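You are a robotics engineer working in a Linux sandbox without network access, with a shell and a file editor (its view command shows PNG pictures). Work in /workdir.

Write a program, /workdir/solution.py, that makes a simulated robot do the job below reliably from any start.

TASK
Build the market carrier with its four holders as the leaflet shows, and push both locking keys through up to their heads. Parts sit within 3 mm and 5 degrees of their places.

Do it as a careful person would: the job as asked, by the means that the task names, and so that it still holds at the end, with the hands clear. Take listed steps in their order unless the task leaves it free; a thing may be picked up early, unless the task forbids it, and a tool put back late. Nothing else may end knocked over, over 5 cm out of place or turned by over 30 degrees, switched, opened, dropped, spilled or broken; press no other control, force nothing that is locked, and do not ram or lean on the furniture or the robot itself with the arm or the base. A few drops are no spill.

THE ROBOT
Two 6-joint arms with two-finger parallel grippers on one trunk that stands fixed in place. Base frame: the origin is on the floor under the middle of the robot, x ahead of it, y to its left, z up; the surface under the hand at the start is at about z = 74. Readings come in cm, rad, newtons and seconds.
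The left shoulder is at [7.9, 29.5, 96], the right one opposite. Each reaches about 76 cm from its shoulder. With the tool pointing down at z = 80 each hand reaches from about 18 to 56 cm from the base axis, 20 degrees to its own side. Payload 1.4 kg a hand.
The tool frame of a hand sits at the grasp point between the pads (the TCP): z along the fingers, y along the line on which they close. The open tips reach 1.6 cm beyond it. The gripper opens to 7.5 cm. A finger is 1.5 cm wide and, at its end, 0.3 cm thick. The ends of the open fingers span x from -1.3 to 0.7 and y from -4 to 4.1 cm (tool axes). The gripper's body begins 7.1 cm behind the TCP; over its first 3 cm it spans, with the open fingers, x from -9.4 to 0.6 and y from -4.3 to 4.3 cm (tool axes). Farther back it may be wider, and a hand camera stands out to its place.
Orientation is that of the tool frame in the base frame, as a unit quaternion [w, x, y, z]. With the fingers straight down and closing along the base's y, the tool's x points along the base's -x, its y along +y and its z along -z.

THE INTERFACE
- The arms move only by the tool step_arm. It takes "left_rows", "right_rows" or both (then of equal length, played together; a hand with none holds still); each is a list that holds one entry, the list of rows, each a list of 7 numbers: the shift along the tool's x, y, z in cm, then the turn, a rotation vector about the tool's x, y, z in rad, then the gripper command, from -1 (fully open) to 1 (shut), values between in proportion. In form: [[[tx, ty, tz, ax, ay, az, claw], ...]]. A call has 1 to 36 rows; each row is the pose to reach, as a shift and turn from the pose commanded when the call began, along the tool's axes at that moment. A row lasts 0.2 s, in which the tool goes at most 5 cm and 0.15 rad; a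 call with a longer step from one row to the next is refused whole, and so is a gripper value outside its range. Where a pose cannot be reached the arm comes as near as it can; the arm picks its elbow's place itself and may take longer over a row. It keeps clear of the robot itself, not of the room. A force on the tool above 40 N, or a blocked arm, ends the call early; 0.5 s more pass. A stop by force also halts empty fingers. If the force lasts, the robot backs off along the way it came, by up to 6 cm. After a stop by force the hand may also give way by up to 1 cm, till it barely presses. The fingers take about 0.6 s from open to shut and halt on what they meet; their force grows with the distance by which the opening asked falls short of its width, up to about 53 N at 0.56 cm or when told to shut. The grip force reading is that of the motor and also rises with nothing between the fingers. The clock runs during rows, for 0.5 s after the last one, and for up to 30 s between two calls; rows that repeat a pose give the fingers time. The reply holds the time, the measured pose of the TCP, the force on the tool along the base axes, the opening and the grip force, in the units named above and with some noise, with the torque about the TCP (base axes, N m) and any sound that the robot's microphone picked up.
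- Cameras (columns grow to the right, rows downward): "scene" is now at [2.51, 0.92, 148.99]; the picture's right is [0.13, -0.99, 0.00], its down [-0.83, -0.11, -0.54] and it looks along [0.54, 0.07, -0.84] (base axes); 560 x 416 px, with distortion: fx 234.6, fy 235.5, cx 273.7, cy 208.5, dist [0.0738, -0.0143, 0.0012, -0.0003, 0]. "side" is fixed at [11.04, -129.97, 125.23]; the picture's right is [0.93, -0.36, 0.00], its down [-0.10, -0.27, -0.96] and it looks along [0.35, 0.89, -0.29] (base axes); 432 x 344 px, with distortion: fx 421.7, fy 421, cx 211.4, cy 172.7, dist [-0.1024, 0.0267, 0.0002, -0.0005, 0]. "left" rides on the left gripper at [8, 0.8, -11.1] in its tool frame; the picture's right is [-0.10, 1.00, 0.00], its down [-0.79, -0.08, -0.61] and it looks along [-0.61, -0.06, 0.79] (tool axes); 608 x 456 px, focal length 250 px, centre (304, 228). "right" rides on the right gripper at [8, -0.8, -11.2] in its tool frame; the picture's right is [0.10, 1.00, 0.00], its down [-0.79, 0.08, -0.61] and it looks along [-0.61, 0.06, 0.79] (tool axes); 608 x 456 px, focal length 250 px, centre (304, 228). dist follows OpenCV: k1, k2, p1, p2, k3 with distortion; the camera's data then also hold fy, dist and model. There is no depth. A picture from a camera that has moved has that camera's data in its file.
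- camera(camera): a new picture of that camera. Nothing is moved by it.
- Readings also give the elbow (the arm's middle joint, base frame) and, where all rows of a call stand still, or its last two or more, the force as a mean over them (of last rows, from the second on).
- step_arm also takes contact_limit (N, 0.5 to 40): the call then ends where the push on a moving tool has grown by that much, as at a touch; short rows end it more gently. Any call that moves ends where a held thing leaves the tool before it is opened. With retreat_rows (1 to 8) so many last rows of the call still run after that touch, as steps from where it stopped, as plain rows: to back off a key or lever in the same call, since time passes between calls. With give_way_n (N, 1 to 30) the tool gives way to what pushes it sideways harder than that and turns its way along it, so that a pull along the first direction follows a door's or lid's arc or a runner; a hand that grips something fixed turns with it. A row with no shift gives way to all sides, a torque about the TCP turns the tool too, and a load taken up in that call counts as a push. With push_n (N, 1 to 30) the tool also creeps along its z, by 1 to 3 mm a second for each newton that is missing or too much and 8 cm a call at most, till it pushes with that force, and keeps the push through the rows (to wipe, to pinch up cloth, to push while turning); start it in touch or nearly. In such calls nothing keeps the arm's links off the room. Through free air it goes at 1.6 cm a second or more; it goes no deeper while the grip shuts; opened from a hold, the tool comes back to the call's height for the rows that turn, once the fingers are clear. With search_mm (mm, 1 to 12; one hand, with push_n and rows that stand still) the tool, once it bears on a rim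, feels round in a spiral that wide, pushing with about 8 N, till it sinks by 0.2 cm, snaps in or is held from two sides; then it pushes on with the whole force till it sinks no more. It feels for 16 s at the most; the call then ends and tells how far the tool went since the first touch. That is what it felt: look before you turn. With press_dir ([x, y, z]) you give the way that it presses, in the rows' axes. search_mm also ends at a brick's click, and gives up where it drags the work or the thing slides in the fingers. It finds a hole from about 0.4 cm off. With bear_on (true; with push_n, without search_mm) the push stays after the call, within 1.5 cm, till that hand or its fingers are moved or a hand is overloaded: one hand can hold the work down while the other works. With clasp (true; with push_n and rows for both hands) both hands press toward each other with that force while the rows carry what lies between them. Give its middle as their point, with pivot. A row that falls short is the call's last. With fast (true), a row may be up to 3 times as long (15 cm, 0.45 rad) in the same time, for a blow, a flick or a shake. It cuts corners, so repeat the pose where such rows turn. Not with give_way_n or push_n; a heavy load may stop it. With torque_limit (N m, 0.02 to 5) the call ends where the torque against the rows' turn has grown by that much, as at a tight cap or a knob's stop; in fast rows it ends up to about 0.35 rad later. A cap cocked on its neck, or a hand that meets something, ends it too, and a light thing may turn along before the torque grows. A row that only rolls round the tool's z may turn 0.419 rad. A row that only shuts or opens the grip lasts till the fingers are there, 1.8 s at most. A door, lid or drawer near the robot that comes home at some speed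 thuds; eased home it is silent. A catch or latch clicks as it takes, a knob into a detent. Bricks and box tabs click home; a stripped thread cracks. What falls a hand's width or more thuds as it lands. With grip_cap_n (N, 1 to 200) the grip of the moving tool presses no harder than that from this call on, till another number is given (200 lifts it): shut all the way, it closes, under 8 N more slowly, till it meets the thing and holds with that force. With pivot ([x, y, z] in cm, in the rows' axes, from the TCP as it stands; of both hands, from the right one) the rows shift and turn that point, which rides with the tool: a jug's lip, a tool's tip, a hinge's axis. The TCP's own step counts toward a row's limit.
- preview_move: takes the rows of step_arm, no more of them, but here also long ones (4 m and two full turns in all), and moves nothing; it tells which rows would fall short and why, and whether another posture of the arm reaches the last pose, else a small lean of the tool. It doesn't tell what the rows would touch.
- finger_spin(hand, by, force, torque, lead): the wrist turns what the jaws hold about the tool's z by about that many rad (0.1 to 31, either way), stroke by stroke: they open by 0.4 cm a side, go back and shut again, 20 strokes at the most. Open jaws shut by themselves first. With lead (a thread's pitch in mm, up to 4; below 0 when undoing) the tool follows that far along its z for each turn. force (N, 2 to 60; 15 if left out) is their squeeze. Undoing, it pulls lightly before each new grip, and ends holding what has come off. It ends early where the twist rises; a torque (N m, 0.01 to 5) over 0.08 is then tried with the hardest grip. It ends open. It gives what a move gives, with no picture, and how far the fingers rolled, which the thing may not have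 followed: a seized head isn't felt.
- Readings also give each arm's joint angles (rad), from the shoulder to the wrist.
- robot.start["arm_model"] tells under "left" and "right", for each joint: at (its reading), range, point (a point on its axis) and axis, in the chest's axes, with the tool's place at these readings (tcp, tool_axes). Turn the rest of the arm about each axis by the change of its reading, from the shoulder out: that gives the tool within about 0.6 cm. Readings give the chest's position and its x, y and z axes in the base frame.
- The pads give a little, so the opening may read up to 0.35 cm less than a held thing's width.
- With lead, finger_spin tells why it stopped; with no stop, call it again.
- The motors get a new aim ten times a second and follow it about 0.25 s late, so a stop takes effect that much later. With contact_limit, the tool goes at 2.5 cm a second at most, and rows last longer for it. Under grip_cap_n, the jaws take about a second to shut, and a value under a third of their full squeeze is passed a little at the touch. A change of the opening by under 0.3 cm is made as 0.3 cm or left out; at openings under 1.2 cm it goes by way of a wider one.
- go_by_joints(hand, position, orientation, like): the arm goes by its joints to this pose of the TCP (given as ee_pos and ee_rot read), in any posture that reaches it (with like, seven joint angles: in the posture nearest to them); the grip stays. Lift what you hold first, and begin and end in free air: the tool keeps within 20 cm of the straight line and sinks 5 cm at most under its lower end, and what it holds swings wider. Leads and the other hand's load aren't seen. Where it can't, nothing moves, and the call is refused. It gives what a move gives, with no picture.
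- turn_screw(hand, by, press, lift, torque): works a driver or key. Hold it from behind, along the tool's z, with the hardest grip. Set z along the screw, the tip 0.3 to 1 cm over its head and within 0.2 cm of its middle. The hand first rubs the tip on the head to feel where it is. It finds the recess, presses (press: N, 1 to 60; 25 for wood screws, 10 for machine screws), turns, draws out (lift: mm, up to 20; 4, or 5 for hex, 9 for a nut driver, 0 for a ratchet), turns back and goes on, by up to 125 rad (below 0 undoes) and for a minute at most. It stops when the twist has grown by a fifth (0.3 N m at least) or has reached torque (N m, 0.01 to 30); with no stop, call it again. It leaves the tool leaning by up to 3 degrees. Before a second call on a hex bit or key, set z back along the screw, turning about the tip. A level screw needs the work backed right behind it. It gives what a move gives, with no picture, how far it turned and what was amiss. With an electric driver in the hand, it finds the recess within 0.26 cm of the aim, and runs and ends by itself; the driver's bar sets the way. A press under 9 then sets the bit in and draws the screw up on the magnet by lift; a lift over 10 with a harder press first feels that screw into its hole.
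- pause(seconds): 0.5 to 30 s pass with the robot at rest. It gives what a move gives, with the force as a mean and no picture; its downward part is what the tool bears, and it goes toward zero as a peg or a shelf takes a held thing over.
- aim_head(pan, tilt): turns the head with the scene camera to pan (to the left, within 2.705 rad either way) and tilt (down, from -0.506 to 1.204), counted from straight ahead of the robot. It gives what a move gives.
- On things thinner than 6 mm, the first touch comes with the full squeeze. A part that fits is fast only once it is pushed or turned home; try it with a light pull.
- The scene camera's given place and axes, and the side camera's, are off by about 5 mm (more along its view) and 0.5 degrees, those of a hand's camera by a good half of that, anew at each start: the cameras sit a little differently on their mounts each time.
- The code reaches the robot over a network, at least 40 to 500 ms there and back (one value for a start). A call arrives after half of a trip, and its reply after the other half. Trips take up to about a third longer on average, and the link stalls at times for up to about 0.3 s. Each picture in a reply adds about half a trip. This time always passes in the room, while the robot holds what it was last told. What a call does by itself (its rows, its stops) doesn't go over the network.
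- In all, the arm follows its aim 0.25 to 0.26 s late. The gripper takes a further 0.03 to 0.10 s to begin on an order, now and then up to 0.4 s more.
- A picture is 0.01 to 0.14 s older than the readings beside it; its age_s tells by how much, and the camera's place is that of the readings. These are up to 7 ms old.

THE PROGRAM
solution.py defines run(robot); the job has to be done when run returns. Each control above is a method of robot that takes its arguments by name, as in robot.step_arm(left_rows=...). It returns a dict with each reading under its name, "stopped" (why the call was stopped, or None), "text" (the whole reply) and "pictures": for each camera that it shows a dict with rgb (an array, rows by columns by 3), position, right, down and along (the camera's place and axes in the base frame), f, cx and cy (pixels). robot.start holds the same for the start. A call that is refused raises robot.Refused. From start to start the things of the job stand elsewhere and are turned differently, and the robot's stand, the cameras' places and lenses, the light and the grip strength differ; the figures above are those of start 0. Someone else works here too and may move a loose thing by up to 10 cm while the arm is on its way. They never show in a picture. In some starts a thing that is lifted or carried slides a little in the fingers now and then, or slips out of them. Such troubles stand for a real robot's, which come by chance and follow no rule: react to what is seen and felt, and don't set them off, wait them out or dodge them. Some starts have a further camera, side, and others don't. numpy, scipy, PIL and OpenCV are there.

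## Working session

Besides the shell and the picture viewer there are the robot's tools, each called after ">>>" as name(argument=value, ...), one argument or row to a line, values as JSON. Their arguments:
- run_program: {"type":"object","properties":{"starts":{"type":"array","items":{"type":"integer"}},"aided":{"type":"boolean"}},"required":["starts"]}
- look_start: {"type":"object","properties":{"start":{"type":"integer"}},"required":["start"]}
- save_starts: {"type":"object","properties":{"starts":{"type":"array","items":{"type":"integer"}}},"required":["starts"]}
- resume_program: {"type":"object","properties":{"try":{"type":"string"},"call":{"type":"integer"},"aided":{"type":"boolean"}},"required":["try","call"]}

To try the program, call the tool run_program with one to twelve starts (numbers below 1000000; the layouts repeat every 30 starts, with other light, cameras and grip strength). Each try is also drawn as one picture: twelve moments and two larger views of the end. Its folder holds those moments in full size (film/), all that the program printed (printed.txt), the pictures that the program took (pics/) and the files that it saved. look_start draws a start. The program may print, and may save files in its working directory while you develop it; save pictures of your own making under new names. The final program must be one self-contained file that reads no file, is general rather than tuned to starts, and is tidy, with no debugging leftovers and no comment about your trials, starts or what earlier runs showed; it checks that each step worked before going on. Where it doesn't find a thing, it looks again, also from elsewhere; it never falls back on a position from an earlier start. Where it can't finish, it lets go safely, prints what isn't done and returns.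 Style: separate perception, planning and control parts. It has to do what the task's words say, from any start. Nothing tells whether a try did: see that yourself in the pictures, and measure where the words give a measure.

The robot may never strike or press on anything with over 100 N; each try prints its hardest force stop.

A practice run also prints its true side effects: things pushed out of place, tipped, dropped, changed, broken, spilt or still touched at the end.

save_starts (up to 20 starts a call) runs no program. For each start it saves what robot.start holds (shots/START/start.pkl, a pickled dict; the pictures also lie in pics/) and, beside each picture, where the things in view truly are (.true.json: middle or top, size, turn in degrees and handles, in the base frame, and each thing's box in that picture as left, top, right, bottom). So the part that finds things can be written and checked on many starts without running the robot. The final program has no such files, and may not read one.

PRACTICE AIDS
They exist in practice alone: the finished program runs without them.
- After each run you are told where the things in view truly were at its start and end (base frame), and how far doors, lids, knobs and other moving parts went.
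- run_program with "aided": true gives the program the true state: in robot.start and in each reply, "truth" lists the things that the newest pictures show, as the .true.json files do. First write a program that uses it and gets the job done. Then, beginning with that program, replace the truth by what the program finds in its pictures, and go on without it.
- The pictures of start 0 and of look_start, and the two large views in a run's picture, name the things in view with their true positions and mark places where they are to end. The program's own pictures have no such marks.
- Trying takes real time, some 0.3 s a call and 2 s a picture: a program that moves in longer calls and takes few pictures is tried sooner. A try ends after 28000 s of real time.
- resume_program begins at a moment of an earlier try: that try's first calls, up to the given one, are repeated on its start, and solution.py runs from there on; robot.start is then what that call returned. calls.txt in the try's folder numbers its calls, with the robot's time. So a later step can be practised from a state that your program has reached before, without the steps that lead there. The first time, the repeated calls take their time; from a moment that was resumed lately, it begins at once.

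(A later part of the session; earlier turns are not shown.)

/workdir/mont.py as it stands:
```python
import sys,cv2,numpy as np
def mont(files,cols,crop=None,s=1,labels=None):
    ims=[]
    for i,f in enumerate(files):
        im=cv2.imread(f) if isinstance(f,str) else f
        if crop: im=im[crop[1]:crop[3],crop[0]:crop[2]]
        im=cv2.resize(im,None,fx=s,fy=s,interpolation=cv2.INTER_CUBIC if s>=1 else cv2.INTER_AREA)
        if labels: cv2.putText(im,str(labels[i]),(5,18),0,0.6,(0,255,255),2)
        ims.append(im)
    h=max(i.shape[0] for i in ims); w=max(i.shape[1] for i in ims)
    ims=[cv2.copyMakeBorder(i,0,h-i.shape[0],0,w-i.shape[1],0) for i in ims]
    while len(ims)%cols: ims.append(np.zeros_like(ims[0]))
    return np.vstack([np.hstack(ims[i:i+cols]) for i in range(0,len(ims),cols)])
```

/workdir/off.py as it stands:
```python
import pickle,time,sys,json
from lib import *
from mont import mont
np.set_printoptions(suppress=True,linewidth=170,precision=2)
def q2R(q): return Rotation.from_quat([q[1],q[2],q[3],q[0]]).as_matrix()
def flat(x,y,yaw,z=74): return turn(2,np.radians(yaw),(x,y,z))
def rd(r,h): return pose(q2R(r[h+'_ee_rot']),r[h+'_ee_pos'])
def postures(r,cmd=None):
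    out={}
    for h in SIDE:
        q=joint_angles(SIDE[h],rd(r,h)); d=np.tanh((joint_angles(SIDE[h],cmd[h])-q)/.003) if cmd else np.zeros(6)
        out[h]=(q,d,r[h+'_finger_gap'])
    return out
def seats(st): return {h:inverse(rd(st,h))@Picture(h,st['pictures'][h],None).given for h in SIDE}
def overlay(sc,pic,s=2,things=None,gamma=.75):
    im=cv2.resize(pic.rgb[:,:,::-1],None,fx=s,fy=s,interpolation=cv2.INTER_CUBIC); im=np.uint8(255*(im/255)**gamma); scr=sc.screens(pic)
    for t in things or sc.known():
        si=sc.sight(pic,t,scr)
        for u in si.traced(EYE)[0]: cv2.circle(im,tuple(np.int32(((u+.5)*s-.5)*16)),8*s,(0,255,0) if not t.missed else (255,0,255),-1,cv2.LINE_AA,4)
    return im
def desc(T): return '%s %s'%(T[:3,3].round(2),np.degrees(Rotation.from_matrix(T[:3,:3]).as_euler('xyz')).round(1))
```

```bash
cd /workdir && grep -n "" runs/022_start12/printed.txt | awk -F: '$1<=235' | cut -d: -f2- | sed 's/^ *//' | cut -c1-110
```

```text
missing []
PICK #36 t103 seat block [29.8 53.8 77. ] left c1.57 w4.4 [-0.   0.   2.4] z [ 0.4  0.2 -0.9]
held [0.0 0.2 -1.9|0.2 0.3 -0.4] gap 4.32 o2l 78/99 fl -
INSERT [-5.6 -5.   0.8] z [ 0.  -0.5 -0.9]
o3l 81/106 fl 328/358 #49 [4.6 6.0 23.0|1.4 -0.8 0.2] 
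o4r 64/79 fl 319/376 #50 [4.9 6.0 23.2|1.4 -0.9 0.2] 
o5l 87/105 fl 309/337 #52 [-3.5 14.0 17.3|6.0 -6.0 -0.7] 
o6r 62/77 fl 285/347 #53 [-2.3 13.4 17.2|6.0 -6.0 -0.6] 
o7l 86/106 fl 308/341 #59 [4.1 8.7 14.0|6.7 -4.8 -0.4] 
o8r 65/78 fl 291/354 #60 [3.8 8.7 13.8|6.7 -4.7 -0.5] 
o9l 86/106 fl 306/334 #66 [1.8 4.4 12.9|6.3 -4.6 0.3] 
o10r 54/69 fl 292/358 #67 [1.8 4.4 12.7|6.3 -4.6 0.2] 
start #72 [3.7 6.4 14.5|6.8 -5.4 0.3] 
worked #73 [2.0 -0.7 0.6|-0.0 0.3 -0.1] F[ 6. -3.  3.]
o11l 89/97 fl 283/317 #74 [0.1 -0.2 0.9|-0.1 0.9 -0.3] 
o12r 58/65 fl 278/331 #75 [-0.2 -0.2 0.8|-0.1 1.0 -0.3] 
o13l 85/95 fl 344/372 #79 [-0.2 -0.0 0.2|-0.0 -0.2 -0.1] 
END True [51.1, 0.2, 76.4] -90.0 0 [74.8, 78.0]
PICK #79 t182 seat block [48.5 47.1 76.9] left c1.07 w4.4 [0.  0.  2.1] z [ 0.  0. -1.]
held [0.5 0.1 1.0|0.4 1.1 0.0] gap 4.3 o15l 98/107 fl -
INSERT [ 5.6 -5.   0.8] z [-0.  0. -1.]
o16l 99/106 fl 361/395 #92 [0.1 2.8 28.5|0.6 0.0 -0.0] 
o17r 51/66 fl 327/374 #93 [0.1 2.8 28.5|0.6 0.1 -0.1] 
o18l 98/104 fl 413/451 #95 [-5.9 7.2 17.7|6.3 5.8 -0.6] 
o19r 52/69 fl 305/351 #96 [-5.9 7.0 18.0|6.2 5.9 -0.6] 
o20l 101/106 fl 406/440 #102 [-3.4 1.7 20.2|4.8 5.7 -0.6] 
o21r 57/76 fl 312/357 #103 [-3.3 1.7 20.2|4.9 5.6 -0.7] 
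start #104 [-3.4 3.4 18.0|5.3 5.7 0.0] 
worked #105 [0.4 0.3 -0.1|-0.3 -0.2 -0.1] F[ 7. -4.  3.]
o22l 94/102 fl 325/360 #106 [0.5 -0.3 0.6|-0.4 -0.1 -0.1] 
o23r 54/59 fl 295/336 #107 [0.4 -0.3 0.6|-0.4 -0.0 -0.1] 
o24l 97/104 fl 353/384 #111 [0.1 -0.0 0.1|0.0 0.0 -0.1] 
END True [51.0, 11.4, 76.4] 90.0 0 [74.8, 78.0]
PICK #111 t241 seat block [23.3 22.2 76.9] left c1.32 w4.4 [0.  0.  2.1] z [-0.  0. -1.]
held [-0.7 0.0 -1.2|0.1 0.1 -0.1] gap 4.32 o26l 101/107 fl 206/225
INSERT [-5.6  5.   0.8] z [-0. -0. -1.]
o27l 77/106 fl 328/364 #121 [1.3 -0.8 30.2|0.1 2.0 -0.1] 
o28s 11/16 fl 54/64 #122 [1.2 -0.8 30.1|0.1 2.1 -0.0] 
o29l 89/105 fl 313/346 #124 [4.1 -4.6 15.0|-6.1 -7.2 -0.1] 
o30s - fl 33/41 #125 [4.1 -4.6 15.0|-6.1 -7.2 -0.1] 
start #128 [4.2 -4.0 17.9|-5.5 -7.3 -0.5] 
worked #129 [1.5 0.4 2.2|-0.4 -0.2 -0.0] F[ 2. -3.  3.]
o31l 92/109 fl 267/289 #130 [0.4 0.3 1.7|-0.6 0.5 0.0] 
o32s - fl 40/47 #131 [0.4 0.3 1.7|-0.6 0.5 0.0] 
o33l 91/97 fl 311/339 #135 [-0.2 0.1 0.1|-0.1 -0.1 -0.1] 
END True [41.1, 0.1, 76.4] 90.0 0 [74.8, 78.0]
PICK #135 t288 seat block [31.5 26.9 77.3] left c1.94 w4.4 [0.  0.  2.4] z [ 0.3  0.4 -0.9]
TROUBLE the seat block had been moved
TROUBLE no way to move the seat block
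TROUBLE no way to move the seat block
PICK #144 t308 long divider [ 43.7 -12.3  79.1] left c0.79 w0.8 [-1.6  0.   3.7] z [ 0.7 -0.  -0.7]
held [1.0 -0.2 -0.0|0.8 -1.0 -0.9] gap 0.68 o40l 53/69 fl 139/157
INSERT [ 0.  -9.4  1. ] z [ 0.  -0.7 -0.7]
o41l 60/70 fl 174/194 #155 [-2.3 -1.5 48.5|-0.7 -0.1 0.0] 
o42r 108/130 fl 248/265 #156 [-0.8 -3.5 49.4|-3.6 -1.0 0.1] 
o43l 63/71 fl 106/113 #158 [-6.3 1.5 16.7|-9.1 4.1 -0.4] 
o44r 60/90 fl 174/190 #159 [-5.3 1.5 16.7|-8.9 3.8 -0.4] 
o45l 61/71 fl 101/107 #164 [-3.1 -3.7 19.6|-11.6 3.6 0.6] 
o46r 62/95 fl 216/234 #165 [-2.9 -3.8 19.6|-11.7 3.5 0.6] 
start #167 [-4.0 -3.2 19.9|-11.7 3.7 0.4] 
worked #168 [0.4 0.7 -1.9|0.3 0.3 -0.2] F[-7.  2.  5.]
o47l 35/45 fl 96/102 #169 [-0.1 0.8 0.1|0.2 0.2 -0.2] 
o48r 56/64 fl 130/141 #170 [0.1 0.8 -0.0|0.2 0.2 -0.3] 
o49l 66/85 fl 177/201 #174 [-0.0 -0.1 0.1|-0.0 0.1 -0.5] 
END True [55.4, 5.8, 77.4] -90.0 0 [75.0, 79.8]
PICK #174 t363 long divider [ 40.7 -16.5  79.3] right c0.69 w0.8 [-1.6  0.   3.7] z [ 0.5  0.  -0.9]
held [0.1 0.1 0.4|-1.2 0.2 0.3] gap 0.68 o51r 64/78 fl 185/232
INSERT [ 0. -0.  1.] z [-0.   0.5 -0.9]
o52r 55/75 fl 239/266 #187 [-3.4 -1.3 45.3|-0.1 0.5 -0.4] 
o53l 76/106 fl 330/363 #188 [-5.2 -1.4 46.0|-0.1 0.5 -0.4] 
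o54r 55/76 fl 192/210 #190 [3.2 3.4 19.4|11.7 -3.1 0.3] 
o55l 92/119 fl 308/343 #191 [3.2 3.5 19.2|11.7 -3.4 0.3] 
start #191 [3.2 3.5 19.2|11.7 -3.4 0.3] 
worked #192 [0.5 0.6 0.4|0.7 -1.1 -0.1] F[6. 2. 4.]
o56r 46/59 fl 160/183 #193 [0.4 0.6 0.3|0.6 -0.5 -0.0] 
o57l 62/68 fl 288/320 #194 [-0.2 0.6 0.0|0.6 -0.1 0.0] 
o58r 77/102 fl 214/250 #198 [0.0 0.1 0.0|0.2 -0.1 0.0] 
END True [46.1, 5.7, 77.4] 90.0 0 [75.0, 79.8]
PICK #198 t412 long divider [ 43.9 -20.6  79.3] right c0.63 w0.8 [1.6 0.  3.7] z [ 0.5 -0.  -0.9]
held [6.9 -1.2 4.8|-1.1 -2.2 0.6] gap 0.62 o60r 46/56 fl 100/105
INSERT [0.  9.4 1. ] z [-0.   0.5 -0.9]
o61r 48/62 fl 144/152 #210 [-2.5 -0.9 45.6|0.1 0.1 -0.1] 
o62s 22/36 fl 62/86 #211 [1.4 -0.9 42.9|-0.1 0.6 -0.1] 
o63r 50/63 fl 134/145 #213 [2.7 -0.1 19.4|11.2 -3.8 0.3] 
o64s 28/46 fl 81/99 #214 [3.4 0.1 18.9|11.2 -3.7 0.3] 
o65r 51/64 fl 130/142 #220 [4.3 0.4 19.2|11.9 -4.2 0.4] 
o66s 28/45 fl 83/99 #221 [4.2 0.5 19.0|12.0 -3.8 0.4] 
start #226 [4.4 1.2 20.5|12.2 -3.7 0.4] 
worked #227 [0.5 -0.1 5.2|0.3 -0.7 -0.1] F[3. 2. 6.]
o67r 53/62 fl 155/166 #228 [0.2 -0.5 6.1|0.1 -0.1 -0.1] 
o68s 19/32 fl 69/87 #229 [-0.1 -0.4 6.2|0.1 0.0 -0.1] 
start #229 [-0.1 -0.4 6.2|0.1 0.0 -0.1] 
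worked #231 [1.7 1.2 5.3|-0.1 -0.2 0.1] F[-5. -8. 10.]
o69r 55/62 fl 147/163 #232 [0.4 -0.7 6.0|-0.2 -0.2 -0.3] 
o70s 17/25 fl 69/87 #233 [0.1 -0.6 6.0|-0.2 0.1 -0.3] 
start #233 [0.1 -0.6 6.0|-0.2 0.1 -0.3] 
worked #235 [2.1 0.4 5.5|-0.1 -0.4 0.1] F[-5. -7.  9.]
o71r 55/64 fl 157/169 #236 [0.9 -0.6 6.0|-0.2 0.3 -0.0] 
o72s 19/30 fl 68/85 #237 [0.2 -0.6 6.1|-0.2 0.9 -0.0] 
o73r 54/63 fl 136/148 #241 [0.4 1.4 16.9|-8.5 -2.4 -0.7] 
o74s - fl 41/47 #242 [0.4 1.4 16.9|-8.5 -2.4 -0.7] 
o75r 33/45 fl 156/180 #246 [5.1 -2.8 18.7|-11.7 -3.5 -0.5] 
o76s 11/12 fl 37/43 #247 [5.1 -2.8 18.2|-11.7 -2.4 -0.5] 
o77r 35/45 fl 163/177 #249 [4.4 -2.8 19.6|-11.8 -3.8 -0.1] 
o78s 11/13 fl 38/45 #250 [4.4 -2.8 19.3|-11.7 -3.3 -0.2] 
start #250 [4.4 -2.8 19.3|-11.7 -3.3 -0.2] 
worked #251 [0.2 3.2 8.4|1.0 -0.6 -0.5] F[-4. -6. 10.]
o79r 34/46 fl 145/174 #252 [-1.5 1.2 10.0|0.9 0.6 -0.9] 
o80s 23/32 fl 62/82 #253 [-1.6 1.1 9.8|0.8 0.9 -0.8] 
start #253 [-1.6 1.1 9.8|0.8 0.9 -0.8] 
worked #255 [0.6 3.9 1.9|0.2 -0.0 0.5] F[-2. -2.  9.]
o81r 33/47 fl 141/161 #256 [-1.0 3.1 2.1|0.2 0.8 0.2] 
o82s 11/13 fl 56/71 #257 [-1.0 3.1 2.1|0.2 0.6 0.2] 
start #257 [-1.0 3.1 2.1|0.2 0.6 0.2] 
worked #259 [0.7 2.8 1.5|0.3 -0.0 0.0] F[-3. -5.  9.]
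o83r 32/47 fl 139/157 #260 [0.6 2.7 1.9|0.3 0.2 0.1] 
o84s 11/13 fl 57/72 #261 [0.3 2.7 2.0|0.3 0.2 0.1] 
o85r 30/47 fl 149/167 #265 [-2.9 7.6 18.0|12.2 3.8 -0.3] 
o86s 35/45 fl 68/82 #266 [-3.2 7.4 17.8|12.0 4.6 -0.1] 
start #271 [-4.0 2.4 19.0|12.2 3.5 -0.0] 
worked #272 [0.3 1.3 1.2|0.1 -0.3 -0.0] F[3. 3. 4.]
o87r 31/47 fl 136/158 #273 [0.9 2.0 1.7|0.1 -0.2 0.0] 
o88s 11/12 fl 60/74 #274 [0.6 2.0 1.7|0.1 -0.1 0.0] 
o89r 60/66 fl 130/144 #278 [0.0 -0.1 0.0|0.1 -0.1 0.0] 
END True [36.7, 5.8, 77.4] 90.0 0 [75.0, 79.8]
PICK #278 t552 cross divider [ 39.7 -24.8  78.6] right c0.96 w0.7 [2.6 0.  3. ] z [ 0.5 -0.  -0.9]
held [0.4 0.1 -0.4|-1.3 0.8 0.5] gap 0.68 o91r 49/79 fl 84/89
INSERT [0.  0.  1.8] z [ 0.5  0.  -0.9]
o92r 48/70 fl 201/219 #288 [-0.1 2.3 60.4|0.2 -0.8 -0.4] 
o93s - fl 73/89 #289 [-0.1 2.3 60.4|0.2 -0.8 -0.4] 
o94r 51/73 fl 173/202 #291 [-0.8 1.4 45.5|-0.0 -0.1 -0.2] 
o95s - fl 70/86 #292 [-0.8 1.4 45.5|-0.0 -0.1 -0.2] 
start #297 [-0.2 0.1 43.3|0.1 0.2 -0.0] 
worked #298 [1.5 -1.2 -0.4|-0.3 -0.4 -0.1] F[ 1. -1.  6.]
o96r 49/66 fl 160/192 #299 [0.7 -0.9 0.5|-0.5 -0.3 -0.2] 
o97s - fl 66/82 #300 [0.7 -0.9 0.5|-0.5 -0.3 -0.2] 
o98r 73/95 fl 220/258 #304 [0.0 -0.3 -0.0|-0.0 -0.1 -0.0] 
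END True [46.0, 5.8, 77.4] 90.0 0 [75.0, 79.8]
PICK #304 t592 holder [37.5 45.  87.8] left c0.51 w0.7 [ 4.2 -0.  13.2] z [ 0.5 -0.  -0.9]
held [-2.1 0.3 -0.1|-0.1 -0.7 0.4] gap 0.72 o100l 198/244 fl 12/15
INSERT [-5.6 -5.   1.8] z [ 0.5 -0.1 -0.9]
o101l 186/238 fl 50/53 #317 [-5.1 -5.7 61.6|-0.0 -0.0 0.2] 
o102r 84/149 fl 152/203 #318 [-4.8 -5.3 61.9|0.0 -0.0 0.2] 
o103l 193/241 fl 55/59 #320 [-0.8 2.6 25.5|0.3 -0.1 -0.2] 
o104r 158/240 fl 137/189 #321 [-0.5 3.1 25.7|0.4 -0.1 -0.2] 
start #322 [-0.1 -0.6 26.1|-0.2 -0.1 -0.3] 
worked #323 [0.3 1.7 -1.6|0.3 -0.1 -0.2] F[-1. -0.  6.]
o105l 172/213 fl 55/61 #324 [0.0 0.2 -0.6|0.1 -0.0 -0.1] 
o106r 166/239 fl 136/185 #325 [0.4 0.9 -0.3|0.2 -0.0 -0.1] 
o107l 189/236 fl 63/71 #329 [-0.0 0.2 -0.2|-0.0 -0.1 -0.2] 
END True [50.9, 0.2, 83.7] 0.0 0 [75.8, 91.6]
PICK #329 t641 holder [40.7 33.2 87.8] left c0.48 w0.7 [ 4.2 -0.  13.2] z [ 0.5 -0.1 -0.9]
held [0.7 -0.1 0.6|-0.1 -0.0 -0.1] gap 0.72 o109l 193/244 fl 87/98
INSERT [ 5.6 -5.   1.8] z [ 0.5 -0.1 -0.9]
o110l 198/253 fl 19/22 #340 [9.3 -1.9 58.6|1.7 -0.4 0.4] 
o111r 130/210 fl 145/156 #341 [9.9 -1.3 58.8|1.7 -0.4 0.2] 
o112l 199/255 fl 26/31 #343 [0.8 1.3 25.6|0.6 -0.0 0.4] 
o113r 165/234 fl 143/156 #344 [0.9 1.4 25.7|0.5 0.0 0.3] 
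start #346 [0.1 -0.1 25.3|0.3 0.3 0.7] 
worked #347 [1.7 0.7 -1.7|-0.1 -0.4 -0.6] F[1. 2. 4.]
o114l 184/228 fl 29/33 #348 [1.1 0.1 -0.6|0.1 -0.2 -0.6] 
o115r 158/210 fl 141/152 #349 [1.2 0.3 -0.3|-0.0 -0.2 -0.6] 
o116l 195/246 fl 28/32 #353 [0.5 -0.1 -0.3|0.1 -0.0 -0.5] 
END True [50.9, 11.5, 83.7] -1.0 0 [75.8, 91.6]
PICK #353 t692 holder [51.5 27.  87.6] left c0.45 w0.7 [ 0.   3.5 13.2] z [ 0.7 -0.2 -0.7]
held [0.5 -0.0 -0.0|-0.1 0.2 -0.0] gap 0.72 o118l 110/126 fl 39/48
INSERT [-5.6  5.   1.8] z [ 0.  -0.7 -0.7]
o119l 100/126 fl - #365 [-5.1 8.4 61.2|0.0 -0.3 0.0] 
o120r 171/227 fl 186/230 #366 [-4.0 8.6 61.3|0.1 -0.5 0.0] 
o121l 100/124 fl 16/19 #368 [3.5 1.7 23.5|0.6 -0.3 0.1] 
o122r 176/238 fl 180/224 #369 [3.8 1.6 23.6|0.6 -0.4 0.2] 
start #374 [0.1 0.3 26.8|-0.1 0.4 -0.6] 
worked #375 [0.6 0.8 -0.7|0.3 0.0 0.2] F[0. 2. 8.]
o123l 109/127 fl 25/27 #376 [0.1 -0.3 0.1|0.1 0.2 0.2] 
o124r 157/221 fl 175/220 #377 [0.9 -0.3 0.2|0.1 0.0 0.2] 
o125l 144/172 fl 31/33 #381 [0.2 -0.2 -0.0|0.1 0.3 0.2] 
END True
PICK #381 t742 holder [66.7 36.9 87.6] left c0.52 w0.7 [ 0.   3.5 13.2] z [ 0.7 -0.1 -0.7]
held [-0.6 -0.0 0.3|0.2 0.1 -0.2] gap 0.72 o127l 106/125 fl -
INSERT [5.6 5.  1.8] z [ 0.  -0.7 -0.7]
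o128l 104/126 fl 10/12 #393 [10.0 7.4 59.9|0.1 -0.5 0.1] 
o129r 89/140 fl 125/147 #394 [10.2 7.3 59.9|0.1 -0.4 0.0] 
o130l 100/126 fl 24/27 #396 [4.0 -0.2 26.8|0.1 -0.3 0.6] 
o131r 130/194 fl 104/130 #397 [4.1 -0.1 26.5|0.2 -0.1 0.5] 
start #400 [0.3 -0.2 26.1|-0.0 0.3 -0.4] 
worked #401 [0.6 1.8 -0.9|0.2 -0.1 0.1] F[-0.  2.  7.]
o132l 100/125 fl 22/25 #402 [1.7 1.2 0.0|0.1 -0.5 0.1] 
o133r 109/174 fl 108/130 #403 [1.3 1.2 0.1|0.1 -0.3 0.1] 
o134l 144/165 fl 33/37 #407 [0.0 0.5 -0.0|-0.1 0.2 0.3] 
END True
PICK #407 t793 upright [ 57.3 -38.2  93.8] right c1.45 w1.4 [ 0.  0. 20.] z [ 0.6 -0.8  0. ]
held [-0.6 -0.1 -0.5|0.3 -0.6 0.1] gap 1.36 o136r 49/57 fl -
INSERT [11.8  0.   0.6] z [1. 0. 0.]
o137r 46/55 fl - #418 [16.9 2.6 28.4|0.7 0.2 0.3] 
o138l 117/137 fl 116/142 #419 [15.7 10.4 26.7|2.8 0.5 0.5] 
o139r 49/57 fl - #421 [-3.6 5.7 18.2|5.2 8.1 -0.1] 
o140l 112/131 fl 104/131 #422 [-3.8 6.5 18.4|5.4 8.2 -0.1] 
start #424 [-3.9 3.4 18.7|4.8 8.4 -0.1] 
worked #425 [0.1 -2.5 -1.3|-0.3 -0.6 -0.2] F[4. 6. 1.]
o141r 48/55 fl - #426 [0.0 -4.3 -0.1|-0.8 -0.7 -0.1] 
o142l 107/121 fl 95/117 #427 [-0.7 -1.5 -0.2|0.1 -0.4 -0.2] 
o143r 63/70 fl - #431 [-0.3 -0.0 0.0|0.0 0.0 0.3] 
END True [46.0, 17.6, 85.8] -90.0 0 [74.5, 97.2]
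PICK #431 t844 upright [ 35.7 -37.5  92.2] right c0.99 w4.6 [ 0.   0.  17.8] z [ 0.1 -0.7 -0.7]
held [-2.1 -0.0 -1.9|-0.3 0.4 0.2] gap 4.54 o145r 90/104 fl -
INSERT [-11.8   0.    0.6] z [ 0.   0.7 -0.7]
o146r 100/120 fl 11/12 #445 [-2.8 3.1 25.9|0.7 7.6 -0.4] 
o147l 109/121 fl 53/64 #446 [-0.2 3.2 25.7|0.8 7.1 0.1] 
o148r 100/122 fl 15/18 #448 [-3.9 -6.3 15.9|-5.2 8.1 0.7] 
o149l 103/119 fl 54/65 #449 [-1.9 -6.2 15.6|-5.1 7.6 0.7] 
start #453 [-4.1 -3.4 17.7|-5.3 7.9 -0.6] 
worked #454 [1.3 0.2 -0.7|0.2 -0.1 -0.1] F[7. 1. 6.]
o150r 101/122 fl 22/27 #455 [2.2 0.6 -0.1|0.2 -0.2 -0.1] 
o151l 85/103 fl 46/54 #456 [1.0 0.5 -0.1|0.2 0.3 -0.1] 
o152r 109/131 fl 22/30 #460 [0.0 -0.0 -0.0|-0.1 0.0 -0.0] 
END True [46.1, -6.0, 85.8] 89.0 0 [74.5, 97.2]
PICK #460 t900 handle bar [30.1  4.3 76.2] left c2.07 w3.4 [2.  0.  1.3] z [-0.   0.3 -1. ]
held [0.7 -0.0 -1.0|-0.1 0.0 -0.1] gap 3.35 o154l 83/86 fl 79/90
INSERT [ 0.   0.  19.6] z [ 0.  -0.3 -1. ]
o155l 79/84 fl 17/21 #472 [2.4 1.8 59.9|0.2 -0.7 -0.2] 
o156r 78/98 fl 103/124 #473 [2.4 1.6 59.9|-0.4 -0.6 -0.2] 
o157l 79/84 fl 19/23 #475 [0.3 0.8 39.2|0.2 -0.3 0.4] 
o158r 83/96 fl 99/121 #476 [0.3 0.7 39.3|0.2 -0.3 0.4] 
start #481 [0.6 0.3 40.1|-0.3 -0.4 0.1] 
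worked #482 [-6.2 -0.3 27.4|-2.5 3.1 -0.5] F[ 3. -1. 12.]
o159l 80/85 fl 18/20 #483 [-6.8 -0.3 29.9|-2.7 3.4 -0.5] 
o160r 85/96 fl 98/123 #484 [-6.9 -0.3 30.5|-2.6 3.4 -0.5] 
start #484 [-6.9 -0.3 30.5|-2.6 3.4 -0.5] 
worked #486 [-2.5 -1.2 24.8|-1.4 2.8 -0.1] F[-1.  1. 18.]
o161l 81/87 fl 15/19 #487 [-1.8 -1.6 26.4|-1.6 3.5 0.0] 
o162r 77/92 fl 101/125 #488 [-1.9 -1.6 29.0|-1.5 4.3 0.0] 
start #488 [-1.9 -1.6 29.0|-1.5 4.3 0.0] 
worked #490 [4.2 -1.9 23.5|-1.6 1.2 0.5] F[-0.  4. 17.]
o163l 77/85 fl 19/24 #491 [4.7 -1.8 25.5|-1.7 3.3 0.4] 
o164r 73/88 fl 102/125 #492 [4.2 -1.9 27.0|-1.7 5.0 0.3] 
```

```bash
cd /workdir; grep -n "" runs/022_start12/printed.txt | awk -F: '$1>235 && $1<=275' | cut -d: -f2- | sed 's/^ *//' | cut -c1-110; python3 -c "
from mont import *
cv2.imwrite('v/a.jpg',mont(['runs/022_start12/o%03d.jpg'%i for i in (158,160,184,185)],2,s=0.62,labels=[158,160,184,185]))"
```

```text
o165l 79/87 fl 15/18 #496 [0.4 -0.2 38.9|0.3 -0.6 0.2] 
o166r 84/97 fl 103/125 #497 [0.6 -0.3 37.7|0.2 -0.4 0.1] 
o167l 82/88 fl 12/15 #500 [0.5 -0.1 40.3|-0.4 -0.1 0.3] 
o168r 86/99 fl 103/123 #501 [0.4 -0.1 41.0|-0.4 0.1 0.3] 
start #501 [0.4 -0.1 41.0|-0.4 0.1 0.3] 
worked #502 [-0.6 0.1 1.4|-0.3 0.2 -0.3] F[ 6. -4.  4.]
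o169l 83/89 fl 10/13 #503 [-0.5 0.1 1.1|-0.3 -0.1 -0.3] 
o170r 79/85 fl 101/124 #504 [-0.6 0.0 1.2|-0.3 0.1 -0.3] 
o171l 119/131 fl 18/21 #508 [-0.1 -0.4 -0.0|0.2 0.1 -0.1] 
END True [46.0, 5.7, 94.4] 90.0 0 [93.6, 95.2]
PICK #508 t999 locking key [27.7 41.9 75.8] left c2.43 w1.6 [-1.4  0.   1.4] z [ 0.7 -0.2 -0.7]
held [-0.2 0.1 -0.0|-0.0 -0.0 0.1] gap 1.5 o173l 43/52 fl 116/136
INSERT [11.1  0.  21.2] z [ 0.  -0.7 -0.7]
o174l 45/54 fl - #520 [-38.5 -1.6 21.9|0.0 0.3 0.0] 
o175r 21/26 fl 41/56 #521 [-37.8 -1.6 22.1|0.1 0.3 -0.0] 
o176l - fl - #523 [-32.2 0.3 1.1|0.2 0.1 0.2] 
o177r 20/26 fl 38/52 #524 [-32.5 0.3 1.4|0.2 0.2 0.2] 
start #524 [-32.5 0.3 1.4|0.2 0.2 0.2] 
worked #525 [-6.7 0.7 3.0|-0.1 1.8 -0.8] F[-4. -6. -3.]
o178l 15/18 fl - #526 [-8.9 1.0 3.4|-0.2 1.5 -1.1] 
o179r 11/15 fl 42/54 #527 [-8.9 1.1 3.4|-0.2 1.7 -1.1] 
start #527 [-8.9 1.1 3.4|-0.2 1.7 -1.1] 
worked #529 [-5.1 -0.2 1.7|0.0 1.2 -0.6] F[-4. -6. -0.]
o180l 13/18 fl - #530 [-6.7 -0.1 2.4|-0.0 1.1 -0.6] 
o181r 10/18 fl 41/54 #531 [-6.8 -0.1 2.4|0.0 1.2 -0.6] 
start #531 [-6.8 -0.1 2.4|0.0 1.2 -0.6] 
worked #533 [-5.2 -0.4 4.0|-0.3 1.0 -0.7] F[ 1. -6. -3.]
o182l 15/18 fl - #534 [-5.2 0.1 2.7|0.0 0.6 -0.6] 
o183r 10/16 fl 41/54 #535 [-5.5 0.1 2.6|0.1 0.8 -0.6] 
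o184l - fl - #539 [-32.7 -0.2 13.3|-1.4 0.9 0.0] 
o185r 20/28 fl 43/55 #540 [-32.3 -0.2 13.6|-1.4 1.0 0.0] 
o186l - fl - #546 [-36.6 -1.8 7.1|-0.2 2.4 -0.4] 
o187r - fl 43/56 #547 [-36.8 -1.9 7.2|-0.1 2.4 -0.4] 
o188l - fl - #553 [-36.4 -1.8 8.1|-0.7 2.9 -0.0] 
o189r - fl 43/56 #554 [-36.4 -1.9 8.3|-0.8 2.9 -0.1] 
start #559 [-34.7 0.6 4.5|0.7 2.0 0.4] 
worked #560 [-9.9 -0.4 11.5|-0.7 3.5 -0.9] F[-5. -3.  1.]
o190l - fl - #561 [-11.8 0.4 11.8|-0.8 3.2 -1.1] 
o191r 9/13 fl 43/56 #562 [-11.2 0.4 13.3|-0.9 0.7 -1.0] 
start #562 [-11.2 0.4 13.3|-0.9 0.7 -1.0] 
```

View /workdir/v/a.jpg

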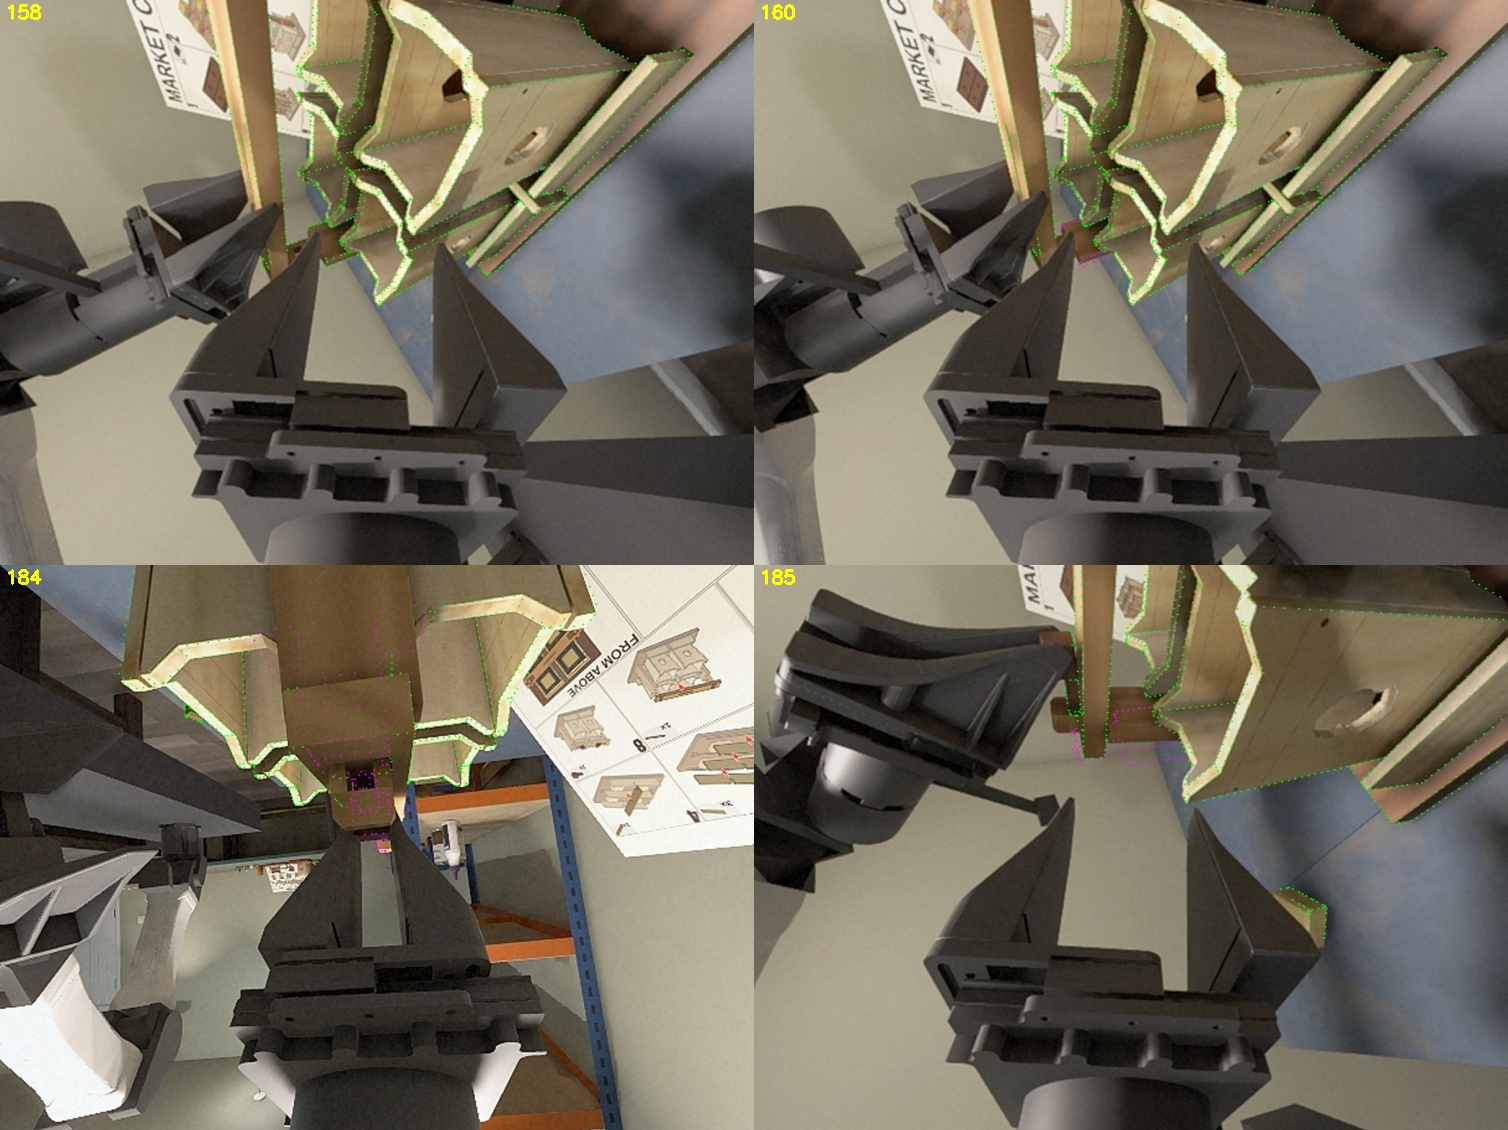

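```bash
cd /workdir && python3 -c "
from mont import *
cv2.imwrite('v/a.jpg',mont(['runs/022_start12/o%03d.jpg'%i for i in (177,179,183)],3,crop=(400,60,720,380),s=1.5,labels=[177,179,183]))"
```

```text
(no output)
```

View /workdir/v/a.jpg

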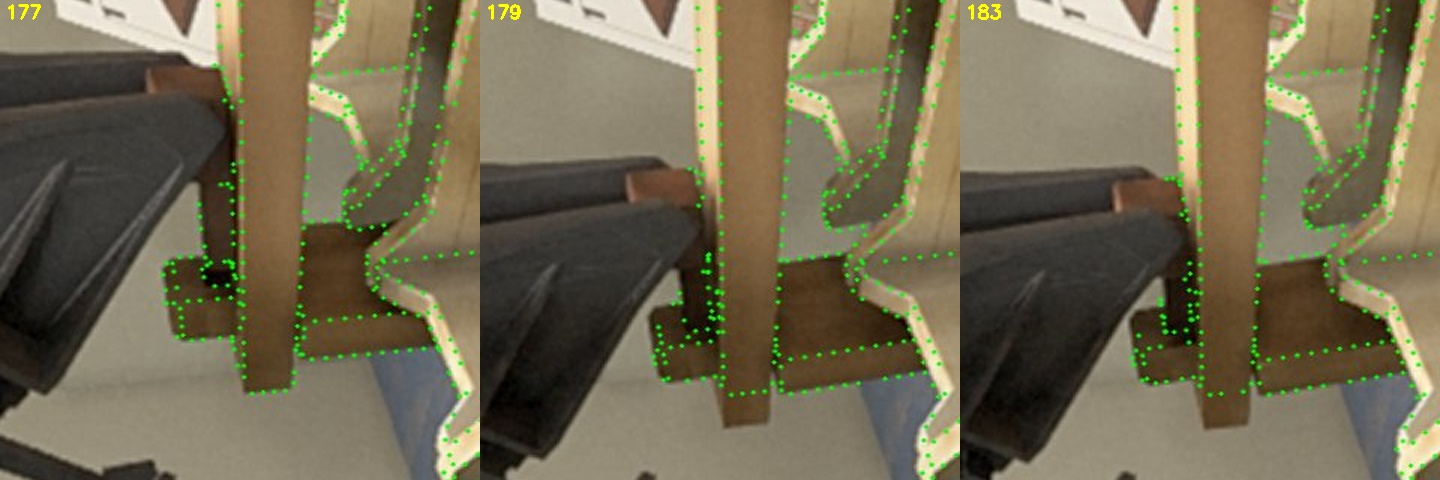

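```bash
cd /workdir && cat src/d2_finder.py; cat s1.py | head -20; head -c 600 runs/017_start12/calls.txt | tail -3; grep -n "open(" runs/017_start12/solution.py | head
```

```text
# ======================================================================================
# Perception: finding parts whose places aren't known
# ======================================================================================

class Outlook:
    """A picture made ready for a search: how deep it sees, and where it shows nothing but table."""

    CELL, FAR = 4, 160.0

    def __init__(self, scene, picture):
        self.picture, self.pose = picture, picture.pose
        self.screens = [s for group in scene.screens(picture).values() for s in group]
        grid = np.stack(np.meshgrid(*[np.arange(self.CELL / 2, n + self.CELL / 2, self.CELL) for n in picture.size]), -1)
        self.ends = apply(self.pose, picture.rays(grid) * self.FAR)
        self.depth = np.full(grid.shape[:2], self.FAR)
        self.cover(scene.robot_screens(picture))
        robot = cv2.dilate(np.uint8(self.depth < self.FAR), np.ones((3, 3)))
        robot = np.kron(robot, np.ones((self.CELL, self.CELL)))[:picture.size[1], :picture.size[0]] > 0
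        self.bareness = cv2.distanceTransform(np.uint8((picture.warmth < 0.045) & ~robot), cv2.DIST_L2, 3)
        self.cover(scene.furniture + [(t.shape, scene.pose(t, picture.postures), 0.1) for t in scene.known()])

    def cover(self, screens):
        for solid, T, margin in screens:
            back = inverse(T)
            entry = solid.entry(apply(back, self.pose[:3, 3]), apply(back, self.ends), margin)
            self.depth = np.minimum(self.depth, entry.reshape(self.depth.shape) * self.FAR)

    def locate(self, points):
        """Pixels and depths of points in the base frame, and whether the picture has them in sight."""
        back = np.float32(inverse(self.pose))
        local = (np.float32(points).reshape(-1, 3) @ back[:3, :3].T + back[:3, 3]).reshape(points.shape)
        pixels = self.picture.project(local)
        framed = self.picture.within(pixels) & (local[..., 2] > 3)
        rows, columns = self.picture.cells(pixels)
        return pixels, local[..., 2], framed, framed & (local[..., 2] < self.depth[rows // self.CELL, columns // self.CELL])


@functools.cache
def template(shape):
    """Some edge points of a shape, directions to see it from, and which points show from each."""
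    chosen = spread_out(shape.edges, int(30 + 6 * shape.radius))
    sides = unit(np.random.default_rng(0).normal(size=(2000, 3)))
    sides = sides[spread_out(sides, 120)]
    shown = np.array([np.isinf(shape.entry(shape.middle + 60 * side, shape.edges[chosen])) for side in sides])
    return shape.edges[chosen], shape.directions[chosen], sides, shown


class Finder:
    """Searches some pictures for parts: by colour first, then by edges, then by a close fit."""

    STEP = 0.6

    def __init__(self, scene, pictures, bounds):
        self.scene = scene
        self.outlooks = [Outlook(scene, picture) for picture in pictures]
        self.grid = np.stack(np.meshgrid(*[np.arange(a, b, self.STEP) for a, b in bounds], [0.0], indexing="ij"), -1)[:, :, 0]
        self.layers = {}

    def admit(self, thing):
        """A thing that has just been found hides what is behind it."""
        screens = [(thing.shape, self.scene.pose(thing), -0.01)]
        for outlook in self.outlooks:
            outlook.cover(screens)
            outlook.screens += screens
        self.layers = {}

    def layer(self, height):
        """For the grid at about this height: the share of pictures that show unexplained wood; -inf where none can be."""
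        index = round(height / self.STEP)
        if index not in self.layers:
            points = self.grid + UP * index * self.STEP
            framed, against, shown, support = np.zeros((4, *self.grid.shape[:2]))
            for outlook in self.outlooks:
                pixels, deep, inside, in_sight = outlook.locate(points)
                cells = outlook.picture.cells(pixels)
                framed += inside
                against += inside & (outlook.bareness[cells] > 1 + 0.7 * outlook.picture.focal[0] / np.maximum(deep, 3))
                shown += in_sight
                explained = outlook.depth[cells[0] // outlook.CELL, cells[1] // outlook.CELL] < outlook.FAR
                support += in_sight * np.clip((outlook.picture.warmth[cells] - 0.04) / 0.1, 0, 1) * (1 - 0.55 * explained)
            possible = against <= framed // 6
            for thing in self.scene.known():
                local = apply(inverse(self.scene.pose(thing)), points[possible])
                possible[possible] = ((local < thing.shape.low + 0.5) | (local > thing.shape.high - 0.5)).any(1)
            self.layers[index] = np.where(possible, support / (shown + 0.5), -np.inf)
        return self.layers[index]

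    def candidates(self, shape, rest, level):
        """Poses of the resting shape that the pictures' colours allow."""
        middle = apply(rest, shape.middle)
        rest = shift(-middle[0], -middle[1], level) @ rest
        reach = np.linalg.norm(apply(rest, shape.corners)[:, :2], axis=1).max()
        sweep = np.pi if len(shape.twins) > 1 and abs(rest[2, 2]) > 0.99 else 2 * np.pi
        border, (rows, columns) = int(reach / self.STEP) + 2, self.grid.shape[:2]
        layers = [np.pad(self.layer(z), border, constant_values=-np.inf) for z in apply(rest, shape.inner)[:, 2]]
        poses, merits = [], []
        for T in turn(2, np.linspace(0, sweep, int(sweep * reach / 0.8) + 1, endpoint=False)) @ rest:
            offsets = np.round(apply(T, shape.inner)[:, :2] / self.STEP).astype(int) + border
            merit = sum(layer[i:i + rows, j:j + columns] for layer, (i, j) in zip(layers, offsets)) / len(layers)
            poses.append(turn(2, np.zeros((merit > 0.3).sum()), self.grid[merit > 0.3]) @ T)
            merits.append(merit[merit > 0.3])
        return np.vstack(poses)[np.argsort(-np.concatenate(merits))[:8000]]

    def likeness(self, shape, poses, every):
        points, directions, sides, shown = template(shape)
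        out = np.zeros(len(poses))
        for i in range(0, len(poses), 2000):
            T = poses[i:i + 2000]
            here, beyond = apply(T, points[::every]), apply(T, (points + 0.1 * directions)[::every])
            for outlook in self.outlooks:
                pixels, deep, _, in_sight = outlook.locate(here)
                tangents = outlook.locate(beyond)[0] - pixels
                side = (apply(inverse(T), outlook.pose[:3, 3]) - shape.middle) @ sides.T
                near = outlook.picture.nearness(pixels, tangents, 2.0)
                out[i:i + 2000] += ((near - 0.35) * in_sight * shown[side.argmax(1), ::every]).sum(1)
        return out

    def fit(self, shape, T, spreads):
        """The close fit of the shape near T, with these spreads along the base's axes: (pose, fit)."""
        sights = [s for o in self.outlooks for s in [Sight(o.picture, o.pose, shape, T, o.screens)] if len(s) >= 6]
        if not sights:
            return T, None
        rows = adjoint(inverse(T) @ shift(*apply(T, shape.middle))) * spreads
        fit = Fit(sights, rows @ rows.T, self.scene.rng)
        return T @ from_vector(fit.motion), fit

    def overlaps(self, shape, T):
        return any(t.shape.distance(apply(inverse(self.scene.pose(t)) @ T, shape.inner)).min() < -0.15
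                   for t in self.scene.known())

    def find(self, shape, rests, level=TABLE_TOP):
        """Yields poses at which the pictures show the shape, the clearest first; admit each before the next."""
        poses = np.vstack([self.candidates(shape, rest, level) for rest in rests])
        poses = poses[np.argsort(-self.likeness(shape, poses, 3))[:1200]]
        while len(poses):
            merit = self.likeness(shape, poses, 1)
            ranked, found = poses[np.argsort(-merit)[:(merit > 0).sum()]], []
            for _ in range(6):
                if len(ranked):
                    T, fit = self.fit(shape, ranked[0], np.array([0.35, 0.35, 0.08, 0.01, 0.01, 0.5 / shape.radius]))
                    if fit and fit.count >= 30 and fit.share > 0.55 and fit.bare < 0.15 and not self.overlaps(shape, T):
                        found.append((fit.hits - 0.5 * fit.count, T))
                    ranked = ranked[mismatch(shape, ranked, ranked[0]) > 1.3]
            if not found:
                return
            T = max(found, key=lambda item: item[0])[1]
            yield T
            poses = poses[np.linalg.norm(apply(poses, shape.middle) - apply(T, shape.middle), axis=1) > 1.5]


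def mismatch(shape, poses, T):
    """How far the shape's corners at the pose(s) lie from those at T or at its twin."""
    corners = cuboid(*np.c_[shape.low, shape.high])
    return np.min([np.linalg.norm(apply(poses, corners) - apply(T @ twin, corners), axis=-1).max(-1)
                   for twin in shape.twins], 0)
from off import *
import lib
def load(n):
    d=pickle.load(open(glob.glob(f'runs/01[34]_start{n}/survey.pkl')[0],'rb'))
    pics=[]
    for p in d['pics']:
        P=Picture.__new__(Picture); P.__dict__.update(p); pics.append(P)
    return d,pics
import glob
if __name__=='__main__':
    d,pics=load(int(sys.argv[1]))
    ims=[cv2.resize(np.uint8(255*(p.rgb[:,:,::-1]/255)**.75),(380,285),interpolation=cv2.INTER_AREA) for p in pics]
    ims+=[ims[0]*0]*(16-len(ims))
    cv2.imwrite('v/a.png',np.vstack([np.hstack(ims[i:i+4]) for i in range(0,16,4)]))
31 43.8 s step_arm
32 44.8 s step_arm
33 2167:    pickle.dump(out,open('out.pkl','wb'))
```

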